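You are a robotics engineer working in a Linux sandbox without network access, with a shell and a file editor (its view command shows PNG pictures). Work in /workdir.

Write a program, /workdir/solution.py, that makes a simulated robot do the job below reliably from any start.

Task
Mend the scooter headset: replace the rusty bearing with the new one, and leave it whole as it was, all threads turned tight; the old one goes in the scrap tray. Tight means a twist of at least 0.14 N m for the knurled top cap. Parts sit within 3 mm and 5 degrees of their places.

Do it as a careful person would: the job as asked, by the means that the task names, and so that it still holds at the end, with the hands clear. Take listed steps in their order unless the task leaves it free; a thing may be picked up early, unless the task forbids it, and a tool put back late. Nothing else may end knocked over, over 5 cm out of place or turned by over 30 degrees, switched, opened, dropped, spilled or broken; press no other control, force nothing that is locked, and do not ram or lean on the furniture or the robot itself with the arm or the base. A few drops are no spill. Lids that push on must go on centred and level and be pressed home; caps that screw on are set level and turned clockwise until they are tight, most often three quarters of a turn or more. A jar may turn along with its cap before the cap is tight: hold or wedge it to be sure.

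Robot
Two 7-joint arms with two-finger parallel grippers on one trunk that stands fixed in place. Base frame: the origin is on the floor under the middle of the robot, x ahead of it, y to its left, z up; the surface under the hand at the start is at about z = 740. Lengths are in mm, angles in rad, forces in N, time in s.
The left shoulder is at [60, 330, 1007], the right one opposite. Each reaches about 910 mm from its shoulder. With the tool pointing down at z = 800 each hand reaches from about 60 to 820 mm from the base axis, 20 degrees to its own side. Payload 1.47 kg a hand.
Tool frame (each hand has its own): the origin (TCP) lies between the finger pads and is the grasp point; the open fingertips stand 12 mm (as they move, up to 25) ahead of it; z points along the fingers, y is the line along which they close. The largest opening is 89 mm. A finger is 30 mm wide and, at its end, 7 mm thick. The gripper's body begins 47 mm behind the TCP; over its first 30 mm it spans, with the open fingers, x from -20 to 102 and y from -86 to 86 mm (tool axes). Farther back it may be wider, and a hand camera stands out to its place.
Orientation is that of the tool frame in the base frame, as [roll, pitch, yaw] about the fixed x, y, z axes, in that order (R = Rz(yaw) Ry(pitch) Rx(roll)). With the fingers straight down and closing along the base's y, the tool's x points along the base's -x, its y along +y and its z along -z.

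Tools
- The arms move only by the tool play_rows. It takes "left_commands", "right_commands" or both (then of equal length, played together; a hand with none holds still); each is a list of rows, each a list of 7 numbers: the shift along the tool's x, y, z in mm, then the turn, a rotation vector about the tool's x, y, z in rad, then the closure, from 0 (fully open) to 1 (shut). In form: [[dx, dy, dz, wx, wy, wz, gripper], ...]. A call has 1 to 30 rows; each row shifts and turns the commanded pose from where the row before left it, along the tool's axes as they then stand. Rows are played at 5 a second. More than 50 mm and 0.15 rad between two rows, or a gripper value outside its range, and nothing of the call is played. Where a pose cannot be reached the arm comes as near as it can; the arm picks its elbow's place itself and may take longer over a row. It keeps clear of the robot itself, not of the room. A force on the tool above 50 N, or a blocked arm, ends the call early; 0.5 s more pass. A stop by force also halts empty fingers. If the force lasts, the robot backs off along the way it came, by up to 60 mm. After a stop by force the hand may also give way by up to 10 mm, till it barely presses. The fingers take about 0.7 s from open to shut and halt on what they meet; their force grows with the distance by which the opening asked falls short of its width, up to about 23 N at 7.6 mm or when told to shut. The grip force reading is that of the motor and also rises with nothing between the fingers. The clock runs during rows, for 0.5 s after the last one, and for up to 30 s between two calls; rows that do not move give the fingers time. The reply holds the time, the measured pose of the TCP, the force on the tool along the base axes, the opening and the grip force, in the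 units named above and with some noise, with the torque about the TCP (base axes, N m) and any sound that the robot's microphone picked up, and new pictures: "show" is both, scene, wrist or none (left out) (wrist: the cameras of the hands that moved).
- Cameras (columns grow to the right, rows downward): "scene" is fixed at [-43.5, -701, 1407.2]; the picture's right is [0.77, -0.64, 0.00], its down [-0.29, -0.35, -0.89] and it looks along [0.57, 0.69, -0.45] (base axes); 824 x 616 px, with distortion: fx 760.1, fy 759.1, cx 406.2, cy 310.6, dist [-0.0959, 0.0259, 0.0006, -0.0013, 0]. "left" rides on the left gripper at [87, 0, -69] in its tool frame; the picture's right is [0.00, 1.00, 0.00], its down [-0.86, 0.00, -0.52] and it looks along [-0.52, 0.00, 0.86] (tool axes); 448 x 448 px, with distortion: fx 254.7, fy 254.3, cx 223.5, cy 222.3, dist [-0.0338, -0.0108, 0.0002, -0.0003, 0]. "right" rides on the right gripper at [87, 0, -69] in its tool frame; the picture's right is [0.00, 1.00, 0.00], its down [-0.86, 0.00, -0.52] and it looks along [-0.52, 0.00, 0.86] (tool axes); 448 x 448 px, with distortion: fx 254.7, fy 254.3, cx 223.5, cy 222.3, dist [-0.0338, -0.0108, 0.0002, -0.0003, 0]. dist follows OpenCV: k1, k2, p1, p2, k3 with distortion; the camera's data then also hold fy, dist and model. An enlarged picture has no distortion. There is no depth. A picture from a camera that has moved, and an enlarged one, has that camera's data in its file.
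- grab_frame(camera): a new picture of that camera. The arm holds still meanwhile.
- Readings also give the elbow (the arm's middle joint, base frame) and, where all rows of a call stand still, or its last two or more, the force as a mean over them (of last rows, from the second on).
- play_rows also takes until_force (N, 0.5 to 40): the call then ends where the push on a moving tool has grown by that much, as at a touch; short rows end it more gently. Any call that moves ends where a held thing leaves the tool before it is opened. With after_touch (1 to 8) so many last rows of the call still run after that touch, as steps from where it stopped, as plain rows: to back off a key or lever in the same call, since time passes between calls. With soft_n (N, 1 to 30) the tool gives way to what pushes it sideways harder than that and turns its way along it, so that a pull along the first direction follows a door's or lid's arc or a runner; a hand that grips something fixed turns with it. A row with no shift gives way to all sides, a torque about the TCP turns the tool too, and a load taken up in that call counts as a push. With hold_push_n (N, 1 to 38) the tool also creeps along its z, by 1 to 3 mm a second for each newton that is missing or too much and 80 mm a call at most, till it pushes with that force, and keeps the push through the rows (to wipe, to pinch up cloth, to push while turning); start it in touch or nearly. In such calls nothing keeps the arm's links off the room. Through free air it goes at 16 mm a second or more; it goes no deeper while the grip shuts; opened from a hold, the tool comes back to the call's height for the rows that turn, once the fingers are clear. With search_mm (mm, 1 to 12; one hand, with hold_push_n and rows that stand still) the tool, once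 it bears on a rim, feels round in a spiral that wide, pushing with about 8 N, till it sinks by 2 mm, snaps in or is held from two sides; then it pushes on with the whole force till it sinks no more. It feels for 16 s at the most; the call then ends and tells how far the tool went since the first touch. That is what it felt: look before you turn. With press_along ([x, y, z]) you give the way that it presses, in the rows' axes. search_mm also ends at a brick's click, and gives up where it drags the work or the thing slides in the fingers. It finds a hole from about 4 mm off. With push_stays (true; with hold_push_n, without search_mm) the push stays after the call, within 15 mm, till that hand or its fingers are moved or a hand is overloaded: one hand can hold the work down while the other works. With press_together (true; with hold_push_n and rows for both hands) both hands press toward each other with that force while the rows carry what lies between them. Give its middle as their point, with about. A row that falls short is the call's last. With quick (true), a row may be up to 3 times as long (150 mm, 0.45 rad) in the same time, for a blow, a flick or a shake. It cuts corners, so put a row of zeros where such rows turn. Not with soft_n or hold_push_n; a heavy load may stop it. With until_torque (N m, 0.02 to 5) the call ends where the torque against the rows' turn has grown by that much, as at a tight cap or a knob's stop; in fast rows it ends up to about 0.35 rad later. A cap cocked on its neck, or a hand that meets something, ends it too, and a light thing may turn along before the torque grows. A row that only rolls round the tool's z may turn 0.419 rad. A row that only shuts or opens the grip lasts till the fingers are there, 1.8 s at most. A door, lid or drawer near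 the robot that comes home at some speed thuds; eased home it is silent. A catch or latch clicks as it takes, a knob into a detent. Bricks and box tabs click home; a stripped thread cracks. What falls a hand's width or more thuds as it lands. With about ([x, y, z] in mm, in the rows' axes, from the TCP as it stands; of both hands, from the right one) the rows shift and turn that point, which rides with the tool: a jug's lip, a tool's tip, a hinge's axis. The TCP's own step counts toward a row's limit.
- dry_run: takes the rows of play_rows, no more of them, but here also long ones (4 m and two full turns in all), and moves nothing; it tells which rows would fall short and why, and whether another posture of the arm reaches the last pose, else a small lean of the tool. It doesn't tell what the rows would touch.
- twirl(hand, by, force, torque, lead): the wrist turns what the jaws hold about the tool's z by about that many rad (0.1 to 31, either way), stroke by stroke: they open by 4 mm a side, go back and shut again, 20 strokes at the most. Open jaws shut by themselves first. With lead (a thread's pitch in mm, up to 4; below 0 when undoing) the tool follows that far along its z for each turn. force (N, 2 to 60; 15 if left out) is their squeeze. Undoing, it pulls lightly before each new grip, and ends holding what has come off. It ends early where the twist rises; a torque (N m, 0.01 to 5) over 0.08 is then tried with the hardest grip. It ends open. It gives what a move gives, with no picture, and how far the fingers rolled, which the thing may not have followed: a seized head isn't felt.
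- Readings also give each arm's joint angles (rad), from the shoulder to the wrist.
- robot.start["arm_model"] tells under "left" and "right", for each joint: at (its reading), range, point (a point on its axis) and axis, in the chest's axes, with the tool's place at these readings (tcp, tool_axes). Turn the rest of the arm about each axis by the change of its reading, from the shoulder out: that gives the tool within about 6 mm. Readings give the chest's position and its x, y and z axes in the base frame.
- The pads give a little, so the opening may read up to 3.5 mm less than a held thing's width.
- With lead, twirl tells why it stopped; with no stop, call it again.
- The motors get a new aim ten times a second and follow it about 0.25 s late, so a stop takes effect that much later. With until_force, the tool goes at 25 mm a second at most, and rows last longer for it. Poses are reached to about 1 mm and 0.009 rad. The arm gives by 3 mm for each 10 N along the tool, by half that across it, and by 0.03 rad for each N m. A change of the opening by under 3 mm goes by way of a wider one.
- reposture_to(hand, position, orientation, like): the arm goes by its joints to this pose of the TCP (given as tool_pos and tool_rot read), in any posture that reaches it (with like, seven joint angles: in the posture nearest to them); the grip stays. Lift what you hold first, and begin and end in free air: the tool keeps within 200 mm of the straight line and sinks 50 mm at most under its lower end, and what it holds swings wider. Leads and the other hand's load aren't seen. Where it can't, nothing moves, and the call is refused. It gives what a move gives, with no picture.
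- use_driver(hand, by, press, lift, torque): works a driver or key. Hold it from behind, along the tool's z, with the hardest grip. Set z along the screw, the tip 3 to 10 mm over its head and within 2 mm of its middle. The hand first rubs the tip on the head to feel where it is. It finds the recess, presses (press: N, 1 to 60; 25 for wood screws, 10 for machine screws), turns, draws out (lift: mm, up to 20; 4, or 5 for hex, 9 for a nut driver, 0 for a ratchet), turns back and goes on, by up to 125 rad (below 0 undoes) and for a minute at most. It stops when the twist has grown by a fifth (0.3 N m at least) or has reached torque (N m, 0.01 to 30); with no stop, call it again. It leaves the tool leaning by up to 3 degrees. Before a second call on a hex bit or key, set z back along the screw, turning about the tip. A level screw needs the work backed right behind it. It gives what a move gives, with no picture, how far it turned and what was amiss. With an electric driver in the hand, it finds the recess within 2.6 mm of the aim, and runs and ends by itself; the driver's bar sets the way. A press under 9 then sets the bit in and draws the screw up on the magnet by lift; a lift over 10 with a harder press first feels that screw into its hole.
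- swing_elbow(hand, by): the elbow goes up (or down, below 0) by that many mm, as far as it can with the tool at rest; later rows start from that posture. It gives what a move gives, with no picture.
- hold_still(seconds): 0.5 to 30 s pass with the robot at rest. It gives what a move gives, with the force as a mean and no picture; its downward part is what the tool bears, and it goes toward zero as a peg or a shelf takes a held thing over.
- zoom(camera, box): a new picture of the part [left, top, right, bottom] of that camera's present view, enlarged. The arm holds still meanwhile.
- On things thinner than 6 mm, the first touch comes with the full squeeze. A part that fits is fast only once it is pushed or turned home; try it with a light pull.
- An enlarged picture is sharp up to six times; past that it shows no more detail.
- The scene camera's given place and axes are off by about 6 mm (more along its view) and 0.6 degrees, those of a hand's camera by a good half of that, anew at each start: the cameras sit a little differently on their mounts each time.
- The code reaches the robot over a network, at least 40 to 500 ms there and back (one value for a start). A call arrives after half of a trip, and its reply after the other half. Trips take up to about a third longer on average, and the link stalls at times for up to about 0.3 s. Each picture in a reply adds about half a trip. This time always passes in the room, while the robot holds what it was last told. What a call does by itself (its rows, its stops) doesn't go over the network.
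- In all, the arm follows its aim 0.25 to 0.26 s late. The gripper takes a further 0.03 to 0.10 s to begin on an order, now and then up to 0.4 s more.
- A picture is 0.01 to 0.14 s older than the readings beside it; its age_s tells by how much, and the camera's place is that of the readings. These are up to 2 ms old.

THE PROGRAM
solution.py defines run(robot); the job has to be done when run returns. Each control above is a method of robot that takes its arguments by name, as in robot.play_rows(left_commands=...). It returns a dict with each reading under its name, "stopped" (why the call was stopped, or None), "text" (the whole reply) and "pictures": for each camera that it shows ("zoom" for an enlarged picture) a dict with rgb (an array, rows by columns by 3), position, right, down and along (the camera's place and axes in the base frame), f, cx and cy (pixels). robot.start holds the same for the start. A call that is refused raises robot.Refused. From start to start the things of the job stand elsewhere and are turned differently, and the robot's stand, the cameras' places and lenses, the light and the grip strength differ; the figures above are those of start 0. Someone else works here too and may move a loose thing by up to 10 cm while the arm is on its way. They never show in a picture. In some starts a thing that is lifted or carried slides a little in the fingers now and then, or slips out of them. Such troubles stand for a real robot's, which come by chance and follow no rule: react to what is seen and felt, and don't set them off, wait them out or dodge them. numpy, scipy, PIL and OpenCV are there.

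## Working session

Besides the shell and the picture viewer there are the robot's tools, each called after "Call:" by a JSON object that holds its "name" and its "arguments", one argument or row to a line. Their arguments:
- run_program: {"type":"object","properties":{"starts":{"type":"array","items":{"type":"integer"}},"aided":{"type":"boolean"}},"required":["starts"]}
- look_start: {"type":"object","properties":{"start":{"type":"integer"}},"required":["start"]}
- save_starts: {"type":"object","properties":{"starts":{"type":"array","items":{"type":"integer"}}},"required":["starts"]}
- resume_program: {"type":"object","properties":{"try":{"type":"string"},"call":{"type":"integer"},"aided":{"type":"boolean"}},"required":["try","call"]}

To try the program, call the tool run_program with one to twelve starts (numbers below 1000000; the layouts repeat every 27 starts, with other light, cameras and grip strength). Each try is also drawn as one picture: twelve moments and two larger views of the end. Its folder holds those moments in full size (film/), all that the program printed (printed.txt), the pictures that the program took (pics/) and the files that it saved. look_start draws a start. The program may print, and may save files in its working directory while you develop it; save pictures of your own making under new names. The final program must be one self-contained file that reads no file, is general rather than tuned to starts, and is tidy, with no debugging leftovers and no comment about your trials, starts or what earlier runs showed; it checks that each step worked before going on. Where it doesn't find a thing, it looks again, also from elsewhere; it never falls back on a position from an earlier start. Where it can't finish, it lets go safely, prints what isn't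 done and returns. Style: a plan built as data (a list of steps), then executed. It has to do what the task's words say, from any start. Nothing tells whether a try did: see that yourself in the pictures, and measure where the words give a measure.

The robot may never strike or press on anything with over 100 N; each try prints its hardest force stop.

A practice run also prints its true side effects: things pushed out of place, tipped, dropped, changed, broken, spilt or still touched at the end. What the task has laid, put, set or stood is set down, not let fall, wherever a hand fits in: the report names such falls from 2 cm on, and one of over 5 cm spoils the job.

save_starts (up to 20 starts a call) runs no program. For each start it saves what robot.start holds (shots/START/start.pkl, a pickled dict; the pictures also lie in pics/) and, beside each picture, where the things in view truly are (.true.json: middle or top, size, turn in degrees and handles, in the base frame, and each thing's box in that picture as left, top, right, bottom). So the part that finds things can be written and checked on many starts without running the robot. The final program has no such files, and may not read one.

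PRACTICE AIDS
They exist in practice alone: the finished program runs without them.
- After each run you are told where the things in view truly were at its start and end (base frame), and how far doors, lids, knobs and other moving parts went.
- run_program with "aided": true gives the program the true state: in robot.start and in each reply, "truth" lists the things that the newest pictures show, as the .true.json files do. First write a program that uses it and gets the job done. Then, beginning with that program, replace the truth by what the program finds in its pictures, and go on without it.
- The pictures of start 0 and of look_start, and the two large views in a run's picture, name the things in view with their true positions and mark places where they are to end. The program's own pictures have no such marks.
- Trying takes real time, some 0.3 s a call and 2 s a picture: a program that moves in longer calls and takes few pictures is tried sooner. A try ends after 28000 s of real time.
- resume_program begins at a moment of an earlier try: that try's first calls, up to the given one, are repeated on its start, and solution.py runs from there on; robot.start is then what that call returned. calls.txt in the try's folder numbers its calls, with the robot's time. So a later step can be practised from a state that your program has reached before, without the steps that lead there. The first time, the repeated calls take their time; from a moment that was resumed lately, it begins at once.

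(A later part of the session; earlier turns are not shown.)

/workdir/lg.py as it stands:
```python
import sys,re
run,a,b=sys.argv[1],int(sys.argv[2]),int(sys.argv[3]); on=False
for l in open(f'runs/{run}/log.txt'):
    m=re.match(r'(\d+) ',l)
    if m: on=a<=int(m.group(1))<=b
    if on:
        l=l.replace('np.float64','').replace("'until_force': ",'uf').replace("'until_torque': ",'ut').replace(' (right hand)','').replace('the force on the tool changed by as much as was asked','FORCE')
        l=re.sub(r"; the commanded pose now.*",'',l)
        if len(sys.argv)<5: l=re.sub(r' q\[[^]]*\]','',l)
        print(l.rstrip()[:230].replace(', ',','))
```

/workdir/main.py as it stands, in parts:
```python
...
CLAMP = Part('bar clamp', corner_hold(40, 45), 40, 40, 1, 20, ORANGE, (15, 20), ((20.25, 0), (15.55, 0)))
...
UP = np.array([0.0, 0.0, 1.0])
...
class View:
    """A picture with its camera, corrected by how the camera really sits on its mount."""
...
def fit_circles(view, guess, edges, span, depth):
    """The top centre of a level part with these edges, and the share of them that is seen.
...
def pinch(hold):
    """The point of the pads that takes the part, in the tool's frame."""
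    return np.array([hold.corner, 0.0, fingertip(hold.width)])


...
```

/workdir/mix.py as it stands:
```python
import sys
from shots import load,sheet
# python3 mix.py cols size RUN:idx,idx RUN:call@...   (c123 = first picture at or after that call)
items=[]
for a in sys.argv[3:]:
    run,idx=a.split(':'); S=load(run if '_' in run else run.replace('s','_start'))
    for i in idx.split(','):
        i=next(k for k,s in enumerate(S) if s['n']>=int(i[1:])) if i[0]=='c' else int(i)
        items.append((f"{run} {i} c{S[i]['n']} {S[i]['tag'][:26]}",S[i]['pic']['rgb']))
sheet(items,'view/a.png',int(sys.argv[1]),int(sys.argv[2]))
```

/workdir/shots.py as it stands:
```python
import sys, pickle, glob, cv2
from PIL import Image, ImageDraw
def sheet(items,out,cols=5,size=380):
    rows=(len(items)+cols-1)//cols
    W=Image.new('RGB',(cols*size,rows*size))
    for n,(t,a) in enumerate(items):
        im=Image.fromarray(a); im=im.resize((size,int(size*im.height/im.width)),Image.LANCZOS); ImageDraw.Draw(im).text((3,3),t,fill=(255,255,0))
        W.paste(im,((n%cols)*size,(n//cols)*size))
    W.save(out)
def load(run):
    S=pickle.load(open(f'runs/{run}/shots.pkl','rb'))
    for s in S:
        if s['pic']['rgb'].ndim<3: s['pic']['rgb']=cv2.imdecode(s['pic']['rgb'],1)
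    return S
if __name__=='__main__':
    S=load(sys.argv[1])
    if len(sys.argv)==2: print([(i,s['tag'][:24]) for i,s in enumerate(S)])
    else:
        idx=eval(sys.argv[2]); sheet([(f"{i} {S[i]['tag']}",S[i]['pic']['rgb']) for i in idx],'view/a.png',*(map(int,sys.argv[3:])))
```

```bash
cd /workdir; python3 lg.py 023_start201 450 480 | cut -c1-190; echo ......; python3 lg.py 023_start201 500 562 | grep -v "PIC\|option" | cut -c1-150
```

```text
450 t750.4 close_on:bar<pick_up:bar 3  p[369.7,-216.0,799.1] h90.0 w40.0 F[0.03,0.22,0.26] T-0.05
451 t753.0 pick_up:bar<take:bar 10 {uf12} p[369.5,-216.9,833.7] h90.0 w40.0 F[0.17,0.13,-0.86] T-0.02
452 PIC 57 see_in_hand:bar<take:bar
      fit_circles [369.75,-212.31,823.89] d[0.2,-1.9,-2.3] share 0.92
454 t755.8 bring:bar<fit:bar 9  p[384.1,-35.8,828.6] h89.1 w40.0 F[0.0,0.07,-0.85] T0.0
456 t759.5 bring:bar<fit:bar 15  p[520.7,-39.1,1117.3] h89.5 w40.0 F[0.46,0.14,-0.87] T-0.02
457 t760.7 thread_on:bar<bring:bar 3  p[521.9,-35.9,1112.3] h89.5 w40.0 F[0.18,-0.16,-1.04] T-0.02
458 PIC 58 see_in_hand:bar<thread_on:bar
      fit_circles [522.26,-31.67,1101.58] d[0.2,-2.1,-3.2] share 0.74
      fit_circles [521.75,-29.76,1056.24] d[-0.5,1.9,0.0] share 0.36
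      fit_circles [521.75,-29.76,1056.24] d[-0.5,1.9,0.0] share 0.36
      lug_heading -90.7
459 t762.2 thread_on:bar<bring:bar 3  p[522.0,-35.9,1110.1] h89.4 w40.0 F[0.09,-0.01,-0.9] T-0.02
460 t764.0 thread_on:bar<bring:bar 9 {uf3.5} p[521.9,-36.8,1105.7] h89.4 w40.0 F[-0.5,0.2,-0.1] T-0.01 ["stopped in row 6: FORCE
461 t765.0 thread_on:bar<bring:bar 2  p[521.9,-36.8,1105.7] h89.4 w40.0 F[-0.28,0.02,0.44] T-0.02
462 t766.2 thread_on:bar<bring:bar 3  p[522.1,-35.5,1112.7] h89.4 w40.0 F[-0.21,-0.03,-0.75] T-0.03
463 PIC 59 see_in_hand:bar<thread_on:bar
      fit_circles [522.35,-31.44,1101.88] d[0.1,-2.3,-3.3] share 0.72
      fit_circles [522.31,-28.94,1056.24] d[0.1,2.7,0.0] share 0.38
      fit_circles [522.31,-28.94,1056.24] d[0.1,2.7,0.0] share 0.38
      lug_heading -90.7
464 t767.8 thread_on:bar<bring:bar 3  p[522.6,-35.5,1110.4] h89.8 w40.0 F[0.04,-0.07,-1.06] T-0.03
465 t769.0 thread_on:bar<bring:bar 3  p[521.5,-35.3,1110.0] h89.3 w40.0 F[0.2,-0.08,-0.9] T0.0
466 t770.2 thread_on:bar<bring:bar 3  p[521.9,-36.5,1110.4] h89.8 w40.0 F[0.15,0.13,-0.87] T-0.01
467 t771.4 thread_on:bar<bring:bar 3  p[521.5,-35.3,1109.9] h89.3 w40.0 F[-0.04,-0.21,-0.86] T-0.03
468 t773.0 thread_on:bar<bring:bar 8 {uf3.5} p[522.5,-35.4,1105.9] h89.3 w40.0 F[-0.1,-0.5,0.7] T0.02 ["stopped in row 5: FORCE
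469 t774.0 thread_on:bar<bring:bar 2  p[522.5,-35.4,1105.9] h89.3 w40.0 F[-0.25,-0.08,0.44] T0.01
470 t775.1 thread_on:bar<bring:bar 3  p[520.8,-35.8,1112.5] h89.8 w40.0 F[0.26,0.1,-0.88] T-0.01
471 PIC 60 see_in_hand:bar<thread_on:bar
      fit_circles [521.32,-31.37,1101.97] d[0.4,-1.8,-3.0] share 0.72
      fit_circles [521.79,-29.77,1056.24] d[-0.5,1.9,0.0] share 0.36
      fit_circles [521.79,-29.77,1056.24] d[-0.5,1.9,0.0] share 0.36
      lug_heading -90.0
472 t776.7 thread_on:bar<bring:bar 3  p[522.3,-36.0,1110.2] h89.4 w40.0 F[-0.05,0.06,-0.71] T-0.02
473 t777.9 thread_on:bar<bring:bar 3  p[522.1,-35.9,1110.1] h88.8 w40.0 F[-0.11,-0.18,-0.52] T0.0
474 t779.6 thread_on:bar<bring:bar 9 {uf3.5} p[522.3,-36.1,1105.8] h88.8 w40.0 F[-0.6,0.6,0.3] T0.01 ["stopped in row 5: FORCE
475 t780.6 thread_on:bar<bring:bar 2  p[522.4,-36.1,1105.8] h88.8 w40.0 F[-0.21,-0.05,-0.07] T-0.03
!!! the bar clamp does not go on
476 t782.2 lift_off:bar<recover:bar 5 {uf8} p[522.5,-37.7,1115.1] h89.2 w40.0 F[-0.06,0.24,-0.87] T0.02
478 t785.9 carry_down<recover:bar 15  p[381.2,-37.1,828.5] h89.2 w40.0 F[0.1,0.14,-1.43] T-0.01
480 t788.1 lay_down:bar<recover:bar 5  p[373.7,-35.7,828.3] h89.2 w40.0 F[-0.09,0.22,-0.74] T0.0
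      option (1,[40.0,45.0,-15.0,18.0],[372.3,-30.0,748.7],89,[-0.0,-0.0,-52.5],None) cpu 0.3
......
500 t816.1 thread_on:bar<bring:bar 3  p[521.8,-38.5,1111.6] h89.2 w39.9 F[-0.27,-0.13,-1.18] T0.01
      fit_circles [522.36,-32.4,1101.81] d[0.6,-0.2,-2.2] share 0.81
      fit_circles [521.68,-31.27,1056.24] d[-0.6,0.4,0.0] share 0.79
      lug_heading -90.4
502 t817.6 thread_on:bar<bring:bar 3  p[520.6,-37.0,1108.8] h89.2 w39.9 F[0.22,0.14,-1.15] T-0.01
503 t818.8 thread_on:bar<bring:bar 3  p[520.6,-37.1,1108.5] h89.1 w39.9 F[-0.06,0.16,-1.18] T0.02
504 t820.1 thread_on:bar<bring:bar 3  p[521.1,-37.4,1109.4] h88.6 w39.9 F[0.19,-0.24,-0.93] T0.02
505 t821.8 thread_on:bar<bring:bar 9 {uf3.5} p[520.8,-38.5,1103.0] h89.2 w39.9 F[1.1,-0.4,-0.9] T0.0 ["stopped in row 6: FORCE
506 t822.8 thread_on:bar<bring:bar 2  p[520.7,-38.2,1103.4] h89.2 w39.9 F[0.12,-0.69,-0.96] T-0.02
507 t824.0 thread_on:bar<bring:bar 3  p[521.4,-37.0,1111.9] h88.9 w39.9 F[-0.09,-0.13,-0.77] T0.02
      fit_circles [521.68,-31.23,1102.35] d[-0.0,-0.5,-2.0] share 0.78
      fit_circles [521.41,-31.36,1056.24] d[-0.3,-0.1,-0.0] share 0.78
      lug_heading -90.7
509 t825.6 thread_on:bar<bring:bar 3  p[520.6,-36.6,1108.7] h88.9 w39.9 F[0.15,-0.2,-1.2] T0.05
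510 t826.8 thread_on:bar<bring:bar 3  p[521.5,-37.0,1108.4] h88.9 w39.9 F[-0.39,-0.17,-0.73] T0.05
511 t828.0 thread_on:bar<bring:bar 3  p[521.7,-37.0,1109.3] h89.4 w39.9 F[-0.07,0.17,-0.66] T0.0
512 t829.2 thread_on:bar<bring:bar 3  p[521.2,-37.8,1109.1] h88.9 w39.9 F[0.28,0.37,-0.76] T0.0
513 t830.9 thread_on:bar<bring:bar 9 {uf3.5} p[521.4,-38.4,1103.0] h88.8 w39.9 F[-0.4,-3.1,0.5] T-0.03 ["stopped in row 6: FORCE
514 t831.9 thread_on:bar<bring:bar 2  p[520.9,-37.5,1104.2] h88.8 w39.9 F[-0.31,-1.68,-0.11] T-0.06
515 t833.1 thread_on:bar<bring:bar 3  p[521.1,-36.6,1111.1] h88.7 w39.9 F[-0.04,-0.15,-0.78] T0.0
      fit_circles [521.38,-30.88,1101.61] d[0.1,-0.6,-2.0] share 0.74
      fit_circles [521.53,-31.63,1056.24] d[0.1,-0.3,-0.0] share 0.72
      lug_heading -90.6
517 t834.6 thread_on:bar<bring:bar 3  p[522.0,-36.9,1108.9] h88.8 w39.9 F[0.18,-0.03,-0.97] T-0.01
518 t835.8 thread_on:bar<bring:bar 3  p[521.5,-37.6,1108.6] h88.8 w39.9 F[-0.03,-0.36,-0.92] T0.02
519 t837.4 thread_on:bar<bring:bar 8 {uf3.5} p[521.2,-37.6,1104.1] h88.9 w39.9 F[0.2,0.0,-0.3] T0.04 ["stopped in row 5: FORCE
520 t838.4 thread_on:bar<bring:bar 2  p[520.7,-38.1,1104.1] h88.9 w39.9 F[0.3,-0.34,-0.75] T0.02
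!!! the bar clamp does not go on
521 t840.0 lift_off:bar<recover:bar 5 {uf8} p[521.2,-37.4,1116.5] h88.8 w39.9 F[-0.11,0.42,-0.5] T-0.01
523 t843.8 carry_down<recover:bar 15  p[383.0,-37.6,827.1] h89.5 w39.9 F[0.31,-0.12,-1.31] T0.01
525 t846.0 lay_down:bar<recover:bar 5  p[371.6,-36.4,829.5] h89.5 w39.9 F[-0.2,-0.14,-0.86] T-0.02
526 t848.8 lay_down:bar<recover:bar 20 {uf2.5} p[370.7,-35.7,801.4] h89.5 w39.9 F[-0.7,-0.4,-0.7] T0.0 ["stopped in row 11: FORCE
527 t849.9 lay_down:bar<recover:bar 2  p[370.8,-35.6,801.6] h89.5 w39.9 F[-0.07,0.15,-0.48] T0.01
528 t851.3 lay_down:bar<recover:bar 3  p[371.6,-36.1,801.5] h89.5 w57.5 F[0.08,-0.16,0.06] T0.01
529 t853.1 lay_down:bar<recover:bar 6  p[371.1,-36.0,847.0] h89.5 w57.5 F[-0.1,-0.02,0.29] T-0.01
530 t854.7 locate:bar<pick_up:bar 3  p[371.1,-36.0,847.0] h89.5 w88.8 F[0.04,0.18,0.24] T-0.02
532 t856.5 inspect<locate:bar 5  p[371.0,-26.7,850.1] h89.5 w88.8 F[-0.2,0.51,0.09] T-0.01
      spots bar clamp [370.7,-37.5,779.2]:0.40
      fit_circles [371.19,-28.11,790.9] d[-0.1,-0.5,-0.3] share 0.92
      make_out bar clamp [371.2,-28.1,771.2] axis[0.0,0.0,1.0] lugs[-0.0,-1.0,0.0] sure True
535 t859.0 pick_up:bar<take:bar 5  p[371.9,-34.6,833.8] h89.4 w88.8 F[-0.17,0.2,-0.4] T0.01
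536 t860.6 pick_up:bar<take:bar 3  p[372.0,-34.6,833.8] h89.4 w58.0 F[-0.02,0.05,-0.03] T0.02
537 t863.0 close_on:bar<pick_up:bar 6 {uf7} p[370.6,-34.7,799.6] h89.6 w58.0 F[-0.07,0.16,-0.23] T-0.02
538 t864.2 close_on:bar<pick_up:bar 3  p[370.6,-34.7,799.7] h89.6 w58.0 F[0.02,-0.05,0.31] T0.02
539 t865.4 close_on:bar<pick_up:bar 3  p[370.9,-33.8,798.6] h89.6 w58.0 F[0.22,0.27,0.15] T0.02
540 t866.6 close_on:bar<pick_up:bar 3  p[370.9,-33.8,798.6] h89.6 w58.0 F[-0.09,0.22,-0.22] T0.0
541 t868.8 close_on:bar<pick_up:bar 3  p[371.4,-34.4,799.1] h90.0 w40.1 F[-0.61,0.01,2.34] T-0.01
542 t871.4 pick_up:bar<take:bar 10 {uf12} p[371.0,-34.2,833.3] h90.1 w40.1 F[-0.06,0.29,-1.05] T-0.01
      fit_circles [371.58,-28.46,824.96] d[0.4,-0.6,-0.8] share 0.89
545 t873.4 bring:bar<fit:bar 5  p[381.9,-36.6,829.0] h89.1 w40.1 F[0.37,0.07,-0.95] T-0.05
547 t877.0 bring:bar<fit:bar 15  p[520.4,-36.4,1115.9] h89.5 w40.1 F[0.3,-0.19,-1.04] T-0.01
548 t878.2 thread_on:bar<bring:bar 3  p[521.2,-36.6,1111.5] h89.5 w40.1 F[-0.14,0.16,-0.93] T-0.02
      fit_circles [521.84,-30.68,1103.42] d[0.6,-0.4,-0.5] share 0.92
      fit_circles [521.62,-31.27,1056.24] d[0.1,0.4,0.0] share 0.84
      lug_heading -91.9
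550 t879.7 thread_on:bar<bring:bar 3  p[521.1,-38.0,1107.2] h90.5 w40.1 F[0.2,0.01,-0.56] T0.0
551 t880.9 thread_on:bar<bring:bar 3  p[521.2,-37.8,1107.0] h90.9 w40.1 F[0.0,-0.04,-0.7] T-0.01
552 t882.1 thread_on:bar<bring:bar 3  p[521.3,-37.1,1107.7] h90.9 w40.1 F[0.28,-0.02,-0.83] T0.01
553 t884.5 thread_on:bar<bring:bar 9 {uf3.5} p[522.1,-37.5,1095.6] h90.9 w40.1 F[-0.03,0.15,-0.85] T0.0
554 t887.3 thread_on:bar<bring:bar 11 {uf6} p[521.7,-38.0,1065.3] h90.5 w40.1 F[-0.34,0.37,3.97] T-0.02
555 t889.3 leave_headset<fit:bar 3  p[521.7,-38.0,1065.4] h90.5 w58.2 F[-0.03,0.26,-0.07] T0.01
556 t891.0 leave_headset<fit:bar 5  p[521.9,-37.6,1111.1] h90.4 w58.2 F[0.15,-0.41,0.2] T0.02
558 t892.9 shows_on_top:bar<fit:bar 6  p[521.4,-88.4,1112.9] h89.6 w58.2 F[-0.24,-0.13,-0.16] T-0.05
      fit_circles [521.76,-31.6,1056.24] d[0.1,-0.3,0.0] share 0.84
561 t895.0 clamp_heading<fit:bar 6  p[520.0,-37.3,1125.1] h89.6 w58.2 F[0.14,-0.1,-0.02] T0.0
      lug_heading -91.3
```

```bash
cd /workdir && python3 lg.py 023_start201 438 452 | cut -c1-170; python3 lg.py 023_start210 455 490 | grep -v "PIC\|option" | cut -c1-130 | grep -v "thread_on:bar<bring:bar [23] "; python3 mix.py 3 520 023s201:57,58,c501,c549 023s210:c470 023s200:c430
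```

```text
438 t735.3 shows_on_top:purple<fit:purple 6  p[523.0,-88.0,1113.4] h89.3 w52.8 F[-0.36,-0.32,-0.06] T0.0
439 PIC 55 shows_on_top:purple<fit:purple
      fit_circles [522.26,-31.62,1056.24] d[-0.3,0.1,-0.0] share 0.83
440 t736.9 locate:bar<pick_up:bar 3  p[523.0,-88.0,1113.4] h89.3 w58.5 F[-0.09,-0.02,-0.04] T0.01
442 t740.7 inspect<locate:bar 15  p[367.0,-215.2,859.0] h89.4 w58.5 F[0.43,0.0,-0.56] T-0.01
      option (16,[58.5,45.0,-15.0,0.0],[369.9,-210.0,831.2],89,[0.0,0.0,0.0],None) cpu 0.1
443 PIC 56 inspect<locate:bar
      spots bar clamp [369.8,-214.9,779.2]:0.38
      fit_circles [369.85,-210.14,790.95] d[-0.1,-0.5,-0.3] share 0.94
      make_out bar clamp [369.9,-210.1,771.2] axis[0.0,0.0,1.0] lugs[-0.0,-1.0,0.0] sure True
445 t743.0 pick_up:bar<take:bar 5  p[370.9,-216.3,833.0] h89.4 w58.5 F[0.34,0.06,-0.29] T0.01
      option (0,[40.0,45.0,-15.0,18.0],[369.9,-210.1,771.2],89,[-0.0,-0.0,-35.0],None) cpu 0.0
446 t745.4 close_on:bar<pick_up:bar 6 {uf7} p[368.9,-216.5,799.4] h89.4 w58.5 F[0.19,-0.16,-0.17] T0.03
447 t746.6 close_on:bar<pick_up:bar 3  p[370.4,-216.1,799.0] h89.5 w58.5 F[0.03,-0.08,-0.07] T0.01
448 t747.8 close_on:bar<pick_up:bar 3  p[369.9,-217.0,799.1] h89.4 w58.5 F[-0.03,0.06,-0.38] T0.0
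449 t749.0 close_on:bar<pick_up:bar 3  p[370.3,-216.4,799.1] h89.5 w58.5 F[0.02,-0.11,-0.05] T-0.01
450 t750.4 close_on:bar<pick_up:bar 3  p[369.7,-216.0,799.1] h90.0 w40.0 F[0.03,0.22,0.26] T-0.05
451 t753.0 pick_up:bar<take:bar 10 {uf12} p[369.5,-216.9,833.7] h90.0 w40.0 F[0.17,0.13,-0.86] T-0.02
452 PIC 57 see_in_hand:bar<take:bar
      fit_circles [369.75,-212.31,823.89] d[0.2,-1.9,-2.3] share 0.92
      spots bar clamp [470.0,-262.7,779.7]:0.38
      fit_circles [469.62,-253.99,791.49] d[-0.1,-0.3,-0.2] share 0.93
      make_out bar clamp [469.6,-254.0,771.7] axis[0.0,0.0,1.0] lugs[0.0,-1.0,0.0] sure True
457 t884.4 pick_up:bar<take:bar 5  p[470.4,-259.4,834.7] h90.4 w58.5 F[0.39,-0.08,-0.67] T0.02
458 t887.1 close_on:bar<pick_up:bar 6 {uf7} p[468.9,-260.8,799.3] h90.4 w58.5 F[0.06,-0.21,-0.55] T0.0
459 t888.6 close_on:bar<pick_up:bar 3  p[469.5,-260.9,799.8] h90.8 w58.5 F[0.03,0.05,0.13] T-0.01
460 t890.1 close_on:bar<pick_up:bar 3  p[469.2,-261.1,798.6] h90.5 w58.5 F[0.27,-0.12,-0.03] T0.0
461 t891.6 close_on:bar<pick_up:bar 3  p[469.3,-260.1,798.5] h90.5 w58.5 F[-0.12,-0.34,0.12] T0.03
462 t893.6 close_on:bar<pick_up:bar 3  p[469.8,-260.3,798.8] h90.5 w40.2 F[-0.03,-0.42,0.05] T0.03
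463 t896.5 pick_up:bar<take:bar 10 {uf12} p[470.3,-259.4,834.0] h90.4 w40.2 F[0.04,0.0,-0.95] T-0.01
      fit_circles [468.28,-253.44,826.23] d[-2.0,-0.4,-0.2] share 0.92
466 t900.5 bring:bar<fit:bar 10  p[477.0,-42.3,829.7] h90.6 w40.2 F[0.0,0.04,-1.26] T-0.01
468 t904.8 bring:bar<fit:bar 15  p[621.8,-39.9,1117.3] h90.2 w40.2 F[0.25,0.11,-0.77] T0.03
      fit_circles [619.74,-36.02,1102.06] d[-1.6,-1.6,-1.4] share 0.69
      fit_circles [619.34,-34.16,1056.69] d[-0.3,0.3,0.0] share 0.81
      lug_heading -89.2
474 t913.4 thread_on:bar<bring:bar 9 {uf3.5} p[621.5,-38.1,1104.8] h89.8 w40.2 F[-0.1,0.3,0.3] T-0.01 ["stopped in row 5: FORCE
      fit_circles [618.75,-34.47,1102.81] d[-1.5,-1.8,-1.6] share 0.69
      fit_circles [619.02,-34.15,1056.69] d[-0.3,0.0,0.0] share 0.66
      lug_heading -89.7
480 t921.8 thread_on:bar<bring:bar 8 {uf3.5} p[621.7,-39.2,1104.7] h89.8 w40.2 F[-0.2,0.3,0.5] T0.01 ["stopped in row 5: FORCE
      fit_circles [618.37,-33.62,1102.08] d[-1.7,-1.4,-1.7] share 0.71
      fit_circles [618.97,-31.7,1056.69] d[-0.0,2.4,-0.0] share 0.41
      fit_circles [618.97,-31.7,1056.69] d[-0.0,2.4,-0.0] share 0.41
      lug_heading -89.2
486 t930.6 thread_on:bar<bring:bar 9 {uf3.5} p[621.2,-38.4,1104.7] h89.8 w40.2 F[0.4,-0.1,0.7] T0.03 ["stopped in row 6: FORCE
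!!! the bar clamp does not go on
488 t933.7 lift_off:bar<recover:bar 5 {uf8} p[618.0,-41.5,1115.4] h90.3 w40.2 F[-0.29,0.19,-0.67] T-0.02
490 t938.0 carry_down<recover:bar 15  p[479.9,-38.7,827.9] h90.1 w40.2 F[0.32,0.12,-1.3] T0.01
```

View /workdir/view/a.png

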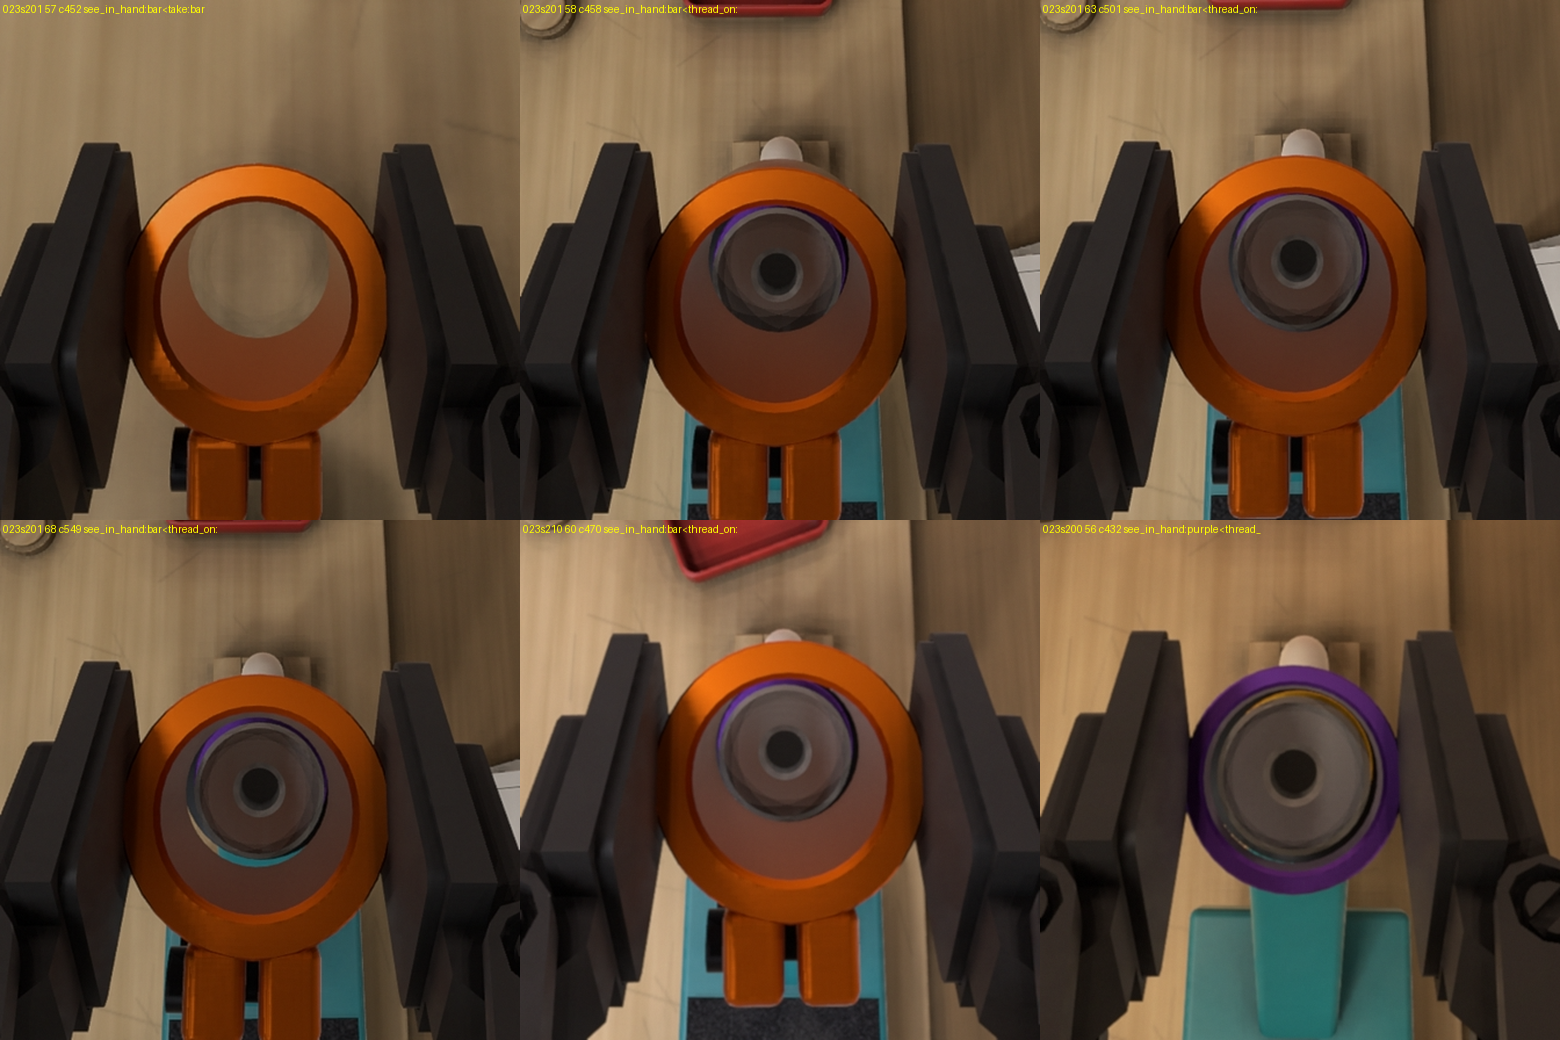

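```bash
cd /workdir && cat t14.py shots.py; cat > t16.py <<'E'
import glob, numpy as np
from main import *
from shots import load
for r in sorted(glob.glob('runs/023_*')+glob.glob('runs/020_*')):
    r=r.split('/')[1]
    for i,s in enumerate(load(r)):
        if s['tag'].startswith('see_in_hand:bar'):
            v=View(s['pic'],s['mount']); R=Rotation.from_euler('xyz',s['rot']).as_matrix()
            e=np.array(s['pos'])+R@pinch(CLAMP.hold)+20*UP
            top,sh=fit_circles(v,e,CLAMP.edges,6,8)
            out=[]
            for rad in (14.3,14.6,14.9):
                b,s2=fit_circles(v,top-40*UP,((rad,0),),7,0); out.append(f'{np.round(b[:2]-top[:2],1)} {s2:.2f}')
            print(r[-3:],i,s['tag'][-8:],np.round(top-e,1),f'{sh:.2f}',*out)
E
python3 t16.py
```

```text
import sys,glob,pickle,numpy as np,cv2
from shots import load
import main as m
from main import *
NAMES = {CAP: 'knurled top cap', CLAMP: 'orange bar clamp', PURPLE: 'purple headset spacer', GOLD: 'gold headset spacer', COVER: 'black dust cover', BLUE: 'blue centring ring', OLD: 'rusty bearing', NEW: 'new bearing'}
def cases(runs):
    for r in runs:
        for i,s in enumerate(load(r)):
            if s['truth'] and s['tag'].startswith('inspect'): yield r,i,s,{t['name']:t for t in s['truth']}
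if __name__=='__main__':
  runs=[p.split('/')[1] for p in sorted(glob.glob('runs/021_*'))]
  for part in (OLD,COVER):
    rows=[]
    for r,i,s,T in cases(runs):
        t=T.get(NAMES[part])
        if not t or t['centre'][2]>780: continue
        v=View(s['pic'],s['mount']); c=np.array(t['centre'])+4.5*UP; px=v.pixels(c)
        if px.min()<30 or px.max()>v.rgb.shape[0]-30: continue
        hsv=cv2.cvtColor(cv2.blur(v.rgb,(2,2)),cv2.COLOR_RGB2HSV)
        f=lambda rad: np.median(v.sample(hsv,(c+rad*AROUND)[None])[0],0)
        rows.append((r[-3:],i,f(np.mean(part.band)),f(8),f(part.hold.width/2+5),np.median(hsv[...,2])))
    print(part.name,len(rows))
    for x in rows[::max(1,len(rows)//14)]: print(x[0],x[1],*[np.round(a,2) for a in x[2:]])
import sys, pickle, glob, cv2
from PIL import Image, ImageDraw
def sheet(items,out,cols=5,size=380):
    rows=(len(items)+cols-1)//cols
    W=Image.new('RGB',(cols*size,rows*size))
    for n,(t,a) in enumerate(items):
        im=Image.fromarray(a); im=im.resize((size,int(size*im.height/im.width)),Image.LANCZOS); ImageDraw.Draw(im).text((3,3),t,fill=(255,255,0))
        W.paste(im,((n%cols)*size,(n//cols)*size))
    W.save(out)
def load(run):
    S=pickle.load(open(f'runs/{run}/shots.pkl','rb'))
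    for s in S:
        if s['pic']['rgb'].ndim<3: s['pic']['rgb']=cv2.imdecode(s['pic']['rgb'],1)
    return S
if __name__=='__main__':
    S=load(sys.argv[1])
    if len(sys.argv)==2: print([(i,s['tag'][:24]) for i,s in enumerate(S)])
    else:
        idx=eval(sys.argv[2]); sheet([(f"{i} {S[i]['tag']}",S[i]['pic']['rgb']) for i in idx],'view/a.png',*(map(int,sys.argv[3:])))
rt0 56 take:bar [-1.3 -0.4  0.2] 0.90 [-0.1 -0.2] 0.44 [0.1 0.1] 0.97 [0.3 0.3] 0.57
rt0 57 d_on:bar [-1.3 -0.5  0.1] 0.88 [ 0.1 -0. ] 0.68 [0.1 0.1] 0.62 [-0.1 -0.4] 0.43
t13 55 take:bar [-0.4 -0.  -0.8] 0.91 [-0.5 -0.5] 0.42 [-0.1 -0.4] 1.00 [ 0.1 -0.3] 0.61
t13 56 d_on:bar [-0.3  0.1 -1.5] 0.69 [-0.1 -0.7] 0.65 [ 0.1 -0.6] 0.76 [3.  2.6] 0.36
t24 58 take:bar [ 1.4 -0.7 -0.3] 0.87 [-0.5 -0.1] 0.40 [-0.3  0.2] 1.00 [-0.2  0.3] 0.57
t24 59 d_on:bar [ 1.3 -0.7  0.1] 0.85 [-0.6  0.1] 0.53 [-0.4  0.5] 0.76 [1.4 3.9] 0.49
t24 60 d_on:bar [ 1.1 -0.6 -0.3] 0.89 [0. 0.] 0.78 [-0.1  0.5] 0.97 [-0.2  0.5] 0.62
rt3 55 take:bar [ 0.8  0.4 -1.3] 0.94 [-0.4 -0.4] 0.44 [-0.1 -0.1] 1.00 [-0.   0.1] 0.58
rt3 56 d_on:bar [ 0.7  0.2 -1.2] 0.72 [-0.4 -0.3] 0.69 [-0.1 -0.4] 0.82 [-0.3 -0.1] 0.57
rt5 57 take:bar [-1.4 -0.2 -0.4] 0.94 [ 0.1 -0.3] 0.42 [0.1 0.1] 0.83 [0.3 0.3] 0.67
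rt5 58 d_on:bar [-0.9 -0.3 -0.7] 0.67 [ 0.  -0.3] 0.64 [0.2 0.2] 0.93 [0.1 0.2] 0.85
rt9 56 take:bar [-0.1  0.   0.2] 0.93 [-0.  -0.5] 0.40 [ 0.2 -0.1] 0.94 [0.4 0. ] 0.67
rt9 57 d_on:bar [-0.  -0.7 -0.9] 0.74 [0.4 2.1] 0.79 [0.4 1.5] 0.92 [0.2 1.6] 0.49
rt9 58 d_on:bar [-0.  -0.6 -0.7] 0.74 [0.5 2.2] 0.65 [0.4 2.7] 0.39 [0.4 3.1] 0.42
rt9 59 d_on:bar [ 0.  -0.4 -1.1] 0.60 [0.5 2. ] 0.68 [0.3 1.5] 0.90 [0.1 1.4] 0.57
200 59 take:bar [-0.3 -0.   0. ] 0.93 [-0.4 -0.4] 0.40 [-0.2  0.1] 1.00 [-0.2  0.2] 0.85
200 60 d_on:bar [-0.1  0.1 -2.1] 0.51 [-0.9 -0.5] 0.83 [-0.3 -0.2] 0.75 [-0.5  0. ] 0.92
201 57 take:bar [ 0.2 -1.9 -2.3] 0.92 [-0.4  2.6] 0.58 [-0.2  2.9] 0.67 [-0.1  3.2] 0.62
201 58 d_on:bar [ 0.2 -2.1 -3.2] 0.74 [-0.4  3.9] 0.62 [-0.2  4.2] 0.58 [-0.2  4.5] 0.50
201 59 d_on:bar [ 0.1 -2.3 -3.3] 0.72 [-0.4  3.9] 0.57 [-0.1  4.2] 0.61 [-0.1  4.6] 0.54
201 60 d_on:bar [ 0.4 -1.8 -3. ] 0.72 [-0.4  3.6] 0.54 [-0.1  3.9] 0.58 [0.  4.3] 0.54
201 62 take:bar [ 0.2  0.4 -1. ] 0.89 [-0.5 -0.5] 0.42 [-0.3 -0.1] 0.96 [-0.1  0.1] 0.58
201 63 d_on:bar [ 0.6 -0.2 -2.2] 0.81 [-0.5  2.2] 0.75 [-0.2  2.4] 0.86 [-0.2  2.7] 0.71
201 64 d_on:bar [-0.  -0.5 -2. ] 0.78 [0.5 2.4] 0.60 [0.1 2.6] 0.72 [0.  2.9] 0.44
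201 65 d_on:bar [ 0.1 -0.6 -2. ] 0.74 [-0.4  2.2] 0.68 [-0.1  2.5] 0.79 [-0.1  2.7] 0.57
201 67 take:bar [ 0.4 -0.6 -0.8] 0.89 [-0.5 -0.5] 0.43 [-0.4 -0.1] 0.93 [-0.3  0.2] 0.58
201 68 d_on:bar [ 0.6 -0.4 -0.5] 0.92 [-0.9 -0.1] 0.68 [-0.6 -0.1] 0.78 [-0.6 -0.1] 0.56
202 59 take:bar [-0.1  0.2 -0.2] 0.90 [-0.5 -0.1] 0.42 [-0.1 -0. ] 0.92 [0.1 0.1] 0.62
202 60 d_on:bar [ 0.1  0.3 -1. ] 0.59 [ 0.6 -0.9] 0.50 [ 0.3 -0.2] 0.75 [ 0.1 -0.2] 0.58
203 55 take:bar [ 1.1 -0.5 -0.4] 0.83 [ 0.  -0.5] 0.42 [ 0.1 -0.1] 0.96 [0.3 0.1] 0.62
203 56 d_on:bar [ 1.2 -0.5 -0.4] 0.90 [ 0.1 -0.4] 0.71 [ 0.3 -0.3] 0.88 [ 0.2 -0. ] 0.61
204 55 take:bar [0.4 0.4 0.1] 0.93 [-0.  -0.7] 0.43 [ 0.  -0.2] 1.00 [ 0.1 -0.1] 0.68
204 56 d_on:bar [ 0.5  0.3 -1.5] 0.51 [ 0.  -0.9] 0.50 [ 0.2 -0.7] 0.75 [ 0.1 -0.3] 0.72
205 60 take:bar [-0.3  0.3 -0.5] 0.95 [-0.1 -0.7] 0.43 [ 0.1 -0.3] 0.99 [ 0.3 -0.1] 0.65
205 61 d_on:bar [-0.1 -0.1 -2.8] 0.55 [-0.5  1.2] 0.78 [-0.3  1.3] 0.88 [-0.3  1.7] 0.85
206 58 take:bar [-1.5  0.6 -0.4] 0.92 [-0.1 -0.6] 0.42 [ 0.  -0.2] 1.00 [ 0.1 -0.1] 0.60
206 59 d_on:bar [-1.3  0.8 -1. ] 0.65 [ 0.3 -0.9] 0.75 [ 0.  -0.6] 0.79 [-0.1 -0.5] 0.53
206 60 d_on:bar [-1.3  0.8 -1. ] 0.67 [ 0.2 -1.2] 0.67 [ 0.1 -1. ] 0.83 [-0.3 -1.1] 0.40
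207 58 take:bar [-0.4  0.3 -0.3] 0.90 [-0.  -0.4] 0.42 [-0.1  0. ] 0.96 [0.1 0.2] 0.56
207 59 d_on:bar [-0.2  0.4 -0.1] 0.84 [-0.1 -0. ] 0.74 [-0. -0.] 0.74 [1.1 3.4] 0.53
208 55 take:bar [-0.9 -0.  -1.2] 0.96 [ 0.  -0.4] 0.43 [ 0.1 -0.1] 0.86 [0.3 0.2] 0.60
208 56 d_on:bar [-0.7  0.  -1.1] 0.88 [ 0.7 -0. ] 0.58 [ 0.2 -0. ] 0.68 [ 0.  -0.2] 0.50
209 56 take:bar [-1.  -0.5 -0.8] 0.92 [-0.5 -0. ] 0.39 [-0.1  0.2] 0.94 [-0.   0.4] 0.65
209 57 d_on:bar [-1.3 -0.3 -0.9] 0.67 [-0.5 -0. ] 0.76 [-0.1 -0.2] 0.86 [-0.1  0.1] 0.67
210 59 take:bar [-2.  -0.4 -0.2] 0.92 [-0.2 -0.2] 0.40 [0.1 0.1] 0.97 [0.2 0.3] 0.69
210 60 d_on:bar [-1.6 -1.6 -1.4] 0.69 [0.1 3.8] 0.76 [-0.   3.1] 0.88 [-0.3  3.3] 0.62
210 61 d_on:bar [-1.5 -1.8 -1.6] 0.69 [0.5 3.1] 0.68 [0.1 3.5] 0.72 [-0.   3.8] 0.58
210 62 d_on:bar [-1.7 -1.4 -1.7] 0.71 [0.3 3. ] 0.58 [0.1 3.3] 0.75 [0.1 3.6] 0.60
210 64 take:bar [-1.8 -0.2 -0.8] 0.91 [-0.1 -0.2] 0.39 [0.2 0.1] 0.99 [0.4 0.3] 0.75
210 65 d_on:bar [-1.8 -0.2 -1.1] 0.68 [ 0.1 -0.1] 0.71 [0.3 0.1] 0.86 [0.2 0.1] 0.38
211 55 take:bar [ 0.5 -0.9 -1.2] 0.94 [-0.5 -0. ] 0.40 [-0.2  0.2] 0.97 [-0.   0.4] 0.58
211 56 d_on:bar [ 0.4 -0.6 -1. ] 0.86 [ 0.2 -0. ] 0.67 [0.  0.3] 0.75 [-0.2  0.3] 0.71
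```

```bash
cd /workdir && python3 lg.py 023_start207 362 412 | grep -v "PIC\|option" | cut -c1-140; echo; python3 lg.py 023_start205 300 316 | grep -v "PIC\|option" | cut -c1-190; echo;  python3 lg.py 023_start205 452 462 | grep -v "PIC\|option" | cut -c1-190; echo; python3 lg.py 023_start210 118 126 | grep -v "PIC" | cut -c1-190
```

```text
362 t705.2 bring:dust<fit:dust 17  p[567.6,56.9,1110.4] h89.8 w47.2 F[0.4,0.12,0.06] T-0.04
363 t706.6 thread_on:dust<bring:dust 3  p[571.1,60.5,1093.5] h89.8 w47.2 F[0.26,-0.27,-0.4] T-0.03
      fit_circles [570.6,65.68,1074.97] d[-0.5,-0.5,-0.9] share 0.90
      fit_circles [570.34,64.55,1056.88] d[-0.0,0.3,-0.0] share 0.80
365 t708.7 thread_on:dust<bring:dust 3  p[570.5,59.4,1088.8] h90.3 w47.2 F[-0.21,-0.01,-0.31] T0.01
366 t710.8 thread_on:dust<bring:dust 8 {uf3.5} p[573.6,60.7,1080.9] h90.0 w47.2 F[-0.8,0.6,-0.1] T0.0 ["stopped in row 7: FORCE
367 t712.0 thread_on:dust<bring:dust 2  p[573.7,60.7,1080.9] h89.9 w47.2 F[-0.09,-0.05,0.08] T0.0
368 t713.6 thread_on:dust<bring:dust 19 {uf6} p[573.4,60.5,1080.9] h89.8 w47.2 F[0.7,0.1,0.9] T-0.01 ["stopped in row 3: FORCE
369 t714.9 thread_on:dust<bring:dust 2  p[573.3,60.5,1080.9] h89.8 w47.2 F[-0.05,0.03,0.26] T0.0
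370 t716.3 thread_on:dust<bring:dust 19 {uf6} p[573.8,60.5,1080.9] h89.9 w47.2 F[-0.1,0.4,0.2] T0.0 ["stopped in row 3: FORCE
371 t717.6 thread_on:dust<bring:dust 2  p[573.5,60.8,1081.0] h89.9 w47.2 F[-0.14,0.09,0.21] T-0.02
372 t719.0 thread_on:dust<bring:dust 19 {uf6} p[574.4,60.5,1080.4] h89.9 w47.2 F[0.2,-0.7,-0.3] T0.02 ["stopped in row 3: FORCE
373 t720.2 thread_on:dust<bring:dust 2  p[574.4,60.6,1080.5] h89.9 w47.2 F[-0.09,0.07,0.19] T-0.01
374 t721.7 thread_on:dust<bring:dust 19 {uf6} p[574.1,60.5,1080.6] h90.0 w47.2 F[0.8,0.6,0.5] T-0.02 ["stopped in row 3: FORCE
375 t722.9 thread_on:dust<bring:dust 2  p[573.7,60.7,1080.8] h89.9 w47.2 F[-0.21,-0.29,0.16] T0.05
376 t724.5 thread_on:dust<bring:dust 19 {uf6} p[573.7,60.5,1080.6] h89.8 w47.2 F[0.0,0.5,0.2] T0.0 ["stopped in row 3: FORCE
377 t725.7 thread_on:dust<bring:dust 2  p[573.6,60.8,1080.7] h89.9 w47.2 F[-0.04,0.04,-0.01] T0.0
378 t727.2 thread_on:dust<bring:dust 19 {uf6} p[574.0,60.6,1080.7] h89.8 w47.2 F[0.3,0.6,0.2] T-0.03 ["stopped in row 3: FORCE
379 t728.4 thread_on:dust<bring:dust 2  p[573.9,60.7,1080.7] h89.9 w47.2 F[0.22,-0.13,-0.08] T0.01
!!! the dust cover does not go down to its seat
380 t730.5 lift_off:dust<recover:dust 6 {uf8} p[569.8,58.5,1097.7] h89.8 w47.2 F[-0.31,-0.07,0.12] T0.02
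382 t735.1 carry_down<recover:dust 17  p[429.7,-102.0,829.1] h90.3 w47.2 F[0.49,0.03,-0.59] T0.0
384 t737.5 lay_down:dust<recover:dust 5  p[420.3,-99.9,829.3] h89.8 w47.2 F[0.08,-0.1,-0.32] T0.01
385 t741.9 lay_down:dust<recover:dust 20 {uf2.5} p[421.3,-102.4,780.9] h89.8 w47.2 F[0.0,0.1,0.8] T-0.03 ["stopped in row 18: FORCE
386 t743.1 lay_down:dust<recover:dust 2  p[421.3,-102.4,780.9] h90.2 w47.2 F[-0.31,0.05,0.38] T0.03
387 t744.9 lay_down:dust<recover:dust 3  p[421.0,-102.7,780.9] h90.2 w65.2 F[-0.01,0.09,0.05] T-0.02
388 t747.0 lay_down:dust<recover:dust 6  p[421.6,-101.8,826.4] h90.2 w65.2 F[-0.44,0.08,0.09] T0.0
389 t748.6 locate:dust<pick_up:dust 3  p[421.6,-101.8,826.3] h90.3 w88.5 F[-0.06,0.19,0.22] T-0.01
391 t750.9 inspect<locate:dust 5  p[421.9,-94.8,821.1] h89.9 w88.5 F[-0.15,0.18,0.11] T-0.03
      spots dust cover [420.2,-96.8,762.5]:0.92
      fit_circles [420.47,-96.97,761.73] d[0.3,-0.2,-0.8] share 0.92
      make_out dust cover [420.5,-96.9,757.2] axis[0.0,0.0,1.0] lugsFalse sure True
394 t753.9 pick_up:dust<take:dust 5  p[419.1,-102.5,814.9] h90.0 w88.5 F[0.13,0.07,-0.12] T0.0
395 t755.7 pick_up:dust<take:dust 3  p[419.1,-102.5,815.0] h90.0 w66.2 F[0.11,-0.06,0.05] T-0.01
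396 t758.5 close_on:dust<pick_up:dust 6 {uf7} p[419.5,-102.6,781.2] h89.8 w66.2 F[-0.01,0.07,0.09] T-0.01
397 t759.9 close_on:dust<pick_up:dust 3  p[420.2,-101.8,780.2] h89.8 w66.2 F[-0.23,0.33,0.04] T0.0
398 t761.4 close_on:dust<pick_up:dust 3  p[420.5,-103.3,780.0] h90.4 w66.2 F[0.34,0.07,0.22] T-0.02
399 t762.8 close_on:dust<pick_up:dust 3  p[421.1,-102.5,780.1] h89.8 w66.2 F[0.04,0.15,-0.12] T0.0
400 t764.4 close_on:dust<pick_up:dust 3  p[421.3,-102.6,780.3] h89.9 w47.2 F[-0.13,-0.01,1.93] T-0.01
401 t767.2 pick_up:dust<take:dust 10 {uf12} p[419.8,-103.1,815.3] h89.8 w47.2 F[0.1,-0.1,0.27] T-0.01
      fit_circles [419.67,-97.51,797.45] d[-0.3,-0.1,-0.2] share 0.94
404 t770.0 bring:dust<fit:dust 5  p[431.0,-102.7,828.4] h89.8 w47.2 F[0.45,0.23,-0.13] T-0.03
406 t774.6 bring:dust<fit:dust 17  p[568.7,63.9,1110.6] h90.3 w47.2 F[0.47,0.1,-0.14] T-0.02
407 t776.0 thread_on:dust<bring:dust 3  p[569.8,58.4,1091.7] h89.7 w47.2 F[-0.04,-0.16,-0.4] T0.01
      fit_circles [569.62,63.7,1073.41] d[-0.0,-0.2,-0.6] share 0.91
      fit_circles [570.41,64.37,1056.88] d[0.1,-0.2,-0.0] share 0.71
409 t778.1 thread_on:dust<bring:dust 3  p[571.8,58.5,1088.5] h90.2 w47.2 F[-0.07,0.27,-0.59] T0.01
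410 t779.5 thread_on:dust<bring:dust 3  p[571.7,58.2,1089.3] h89.7 w47.2 F[-0.01,0.0,-0.07] T-0.03
411 t781.0 thread_on:dust<bring:dust 3  p[570.5,58.2,1088.2] h90.2 w47.2 F[-0.35,0.09,-0.03] T-0.01
412 t782.4 thread_on:dust<bring:dust 3  p[570.5,59.2,1088.4] h89.9 w47.2 F[-0.18,0.19,-0.18] T0.02

301 t627.1 bring:new<fit:new 22  p[620.3,-41.6,1110.3] h89.6 w40.9 F[-0.03,-0.02,-0.34] T0.0
302 t628.6 thread_on:new<bring:new 3  p[620.2,-42.4,1093.2] h90.5 w40.9 F[-0.01,0.08,-0.3] T0.01
      fit_circles [619.63,-37.15,1069.98] d[-0.4,-1.0,-1.1] share 0.72
      fit_circles [620.4,-35.27,1056.76] d[-0.1,0.5,-0.0] share 0.74
304 t630.9 thread_on:new<bring:new 3  p[619.8,-40.7,1093.0] h89.9 w40.9 F[-0.12,-0.03,0.02] T0.02
305 t632.4 thread_on:new<bring:new 3  p[621.1,-41.2,1092.1] h90.0 w40.9 F[-0.26,0.09,-0.32] T0.02
306 t633.9 thread_on:new<bring:new 3  p[621.2,-40.2,1091.9] h89.9 w40.9 F[-0.27,-0.12,-0.05] T0.02
307 t636.4 thread_on:new<bring:new 8 {uf3.5} p[620.8,-40.6,1079.7] h89.9 w40.9 F[0.14,0.29,-0.27] T-0.04
308 t638.0 thread_on:new<bring:new 21 {uf6} p[621.4,-40.7,1070.5] h89.9 w28.5 F[-0.1,-0.1,-0.1] T0.0 ['stopped in row 4: the held thing left the tool; the commanded pose is now the measured 
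!!! the new bearing slipped in the fingers
309 t639.9 leave_headset<recover:new 3  p[621.4,-40.9,1071.5] h89.9 w66.4 F[0.14,0.13,-0.18] T0.01
310 t641.8 leave_headset<recover:new 5  p[621.9,-40.6,1113.0] h89.9 w66.4 F[0.03,0.0,0.06] T0.03
312 t644.3 shows_on_top:new<recover:new 6  p[619.9,-91.8,1115.7] h89.9 w66.4 F[0.09,-0.13,0.0] T-0.01
      fit_circles [621.24,-35.65,1056.76] d[0.8,-0.4,-0.0] share 0.73
315 t647.1 shows_on_top:new<pull_off:new 5  p[621.8,-91.9,1113.6] h90.0 w66.4 F[0.09,-0.08,-0.1] T0.0
      fit_circles [621.06,-35.63,1056.76] d[-0.2,0.0,-0.0] share 0.73

452 t890.8 close_on:bar<pick_up:bar 3  p[471.0,-261.5,799.5] h89.3 w58.5 F[0.05,0.09,-0.29] T-0.03
453 t892.8 close_on:bar<pick_up:bar 3  p[471.1,-261.6,799.4] h89.3 w40.0 F[0.02,0.25,-0.11] T-0.02
454 t895.6 pick_up:bar<take:bar 10 {uf12} p[471.5,-261.2,833.5] h89.2 w0.0 F[0.34,-0.01,-0.26] T0.01 ['stopped in row 10: the held thing left the tool; the commanded pose is now the measured
!!! the bar clamp slipped in the fingers
455 t897.6 recover:bar 3  p[471.6,-261.2,833.4] h89.2 w58.0 F[0.06,0.24,-0.13] T-0.02
456 t900.3 recover:bar 9 {uf10} p[471.2,-261.3,863.3] h89.2 w58.0 F[-0.15,0.18,-0.11] T0.02
457 t902.1 locate:bar<pick_up:bar 3  p[471.2,-261.3,863.2] h89.1 w88.9 F[0.08,0.09,0.13] T0.01
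459 t904.5 inspect<locate:bar 5  p[471.3,-252.9,850.5] h89.9 w88.9 F[0.05,0.35,0.19] T-0.01
      spots bar clamp [471.4,-251.8,779.8]:0.38
      fit_circles [471.25,-247.31,791.21] d[0.0,-0.3,-0.6] share 0.97
      make_out bar clamp [471.3,-247.3,771.8] axis[0.0,0.0,1.0] lugs[0.0,-1.0,0.0] sure True
462 t908.0 pick_up:bar<take:bar 5  p[471.4,-254.0,834.7] h89.9 w88.9 F[0.02,-0.05,-0.15] T-0.02

118 t272.9 carry_down<put_aside:top 15  p[478.2,-34.0,829.4] h90.3 w37.1 F[0.23,0.09,-0.92] T0.0
120 t277.4 lay_down:top<put_aside:top 11  p[468.2,228.1,827.6] h90.3 w0.0 F[0.17,0.41,-0.15] T0.02 ['stopped in row 11: the held thing left the tool; the commanded pose is now the measured o
!!! the top cap slipped in the fingers
121 t279.2 recover:top 3  p[468.2,228.0,827.4] h90.3 w55.9 F[-0.09,0.08,0.01] T0.01
122 t281.9 recover:top 9 {uf10} p[468.6,228.1,856.0] h90.3 w55.9 F[0.01,0.0,0.05] T0.02
123 t283.9 locate:top<pick_up:top 3  p[468.5,228.0,855.9] h90.3 w88.7 F[-0.1,-0.01,-0.15] T0.01
125 t286.9 inspect<locate:top 8  p[466.6,227.9,838.5] h90.2 w88.7 F[-0.14,-0.1,-0.09] T0.02
      option (16,[88.7,45.0,-15.0,0.0],[468.3,225.0,817.7],90,[0.0,0.0,0.0],None) cpu 0.1
      spots top cap [468.3,216.0,777.7]:1.00
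      fit_circles [467.56,215.0,775.82] d[0.1,0.0,-1.9] share 0.78
      make_out top cap [467.5,215.3,770.7] axis[0.0,0.0,1.0] lugsFalse sure True
```

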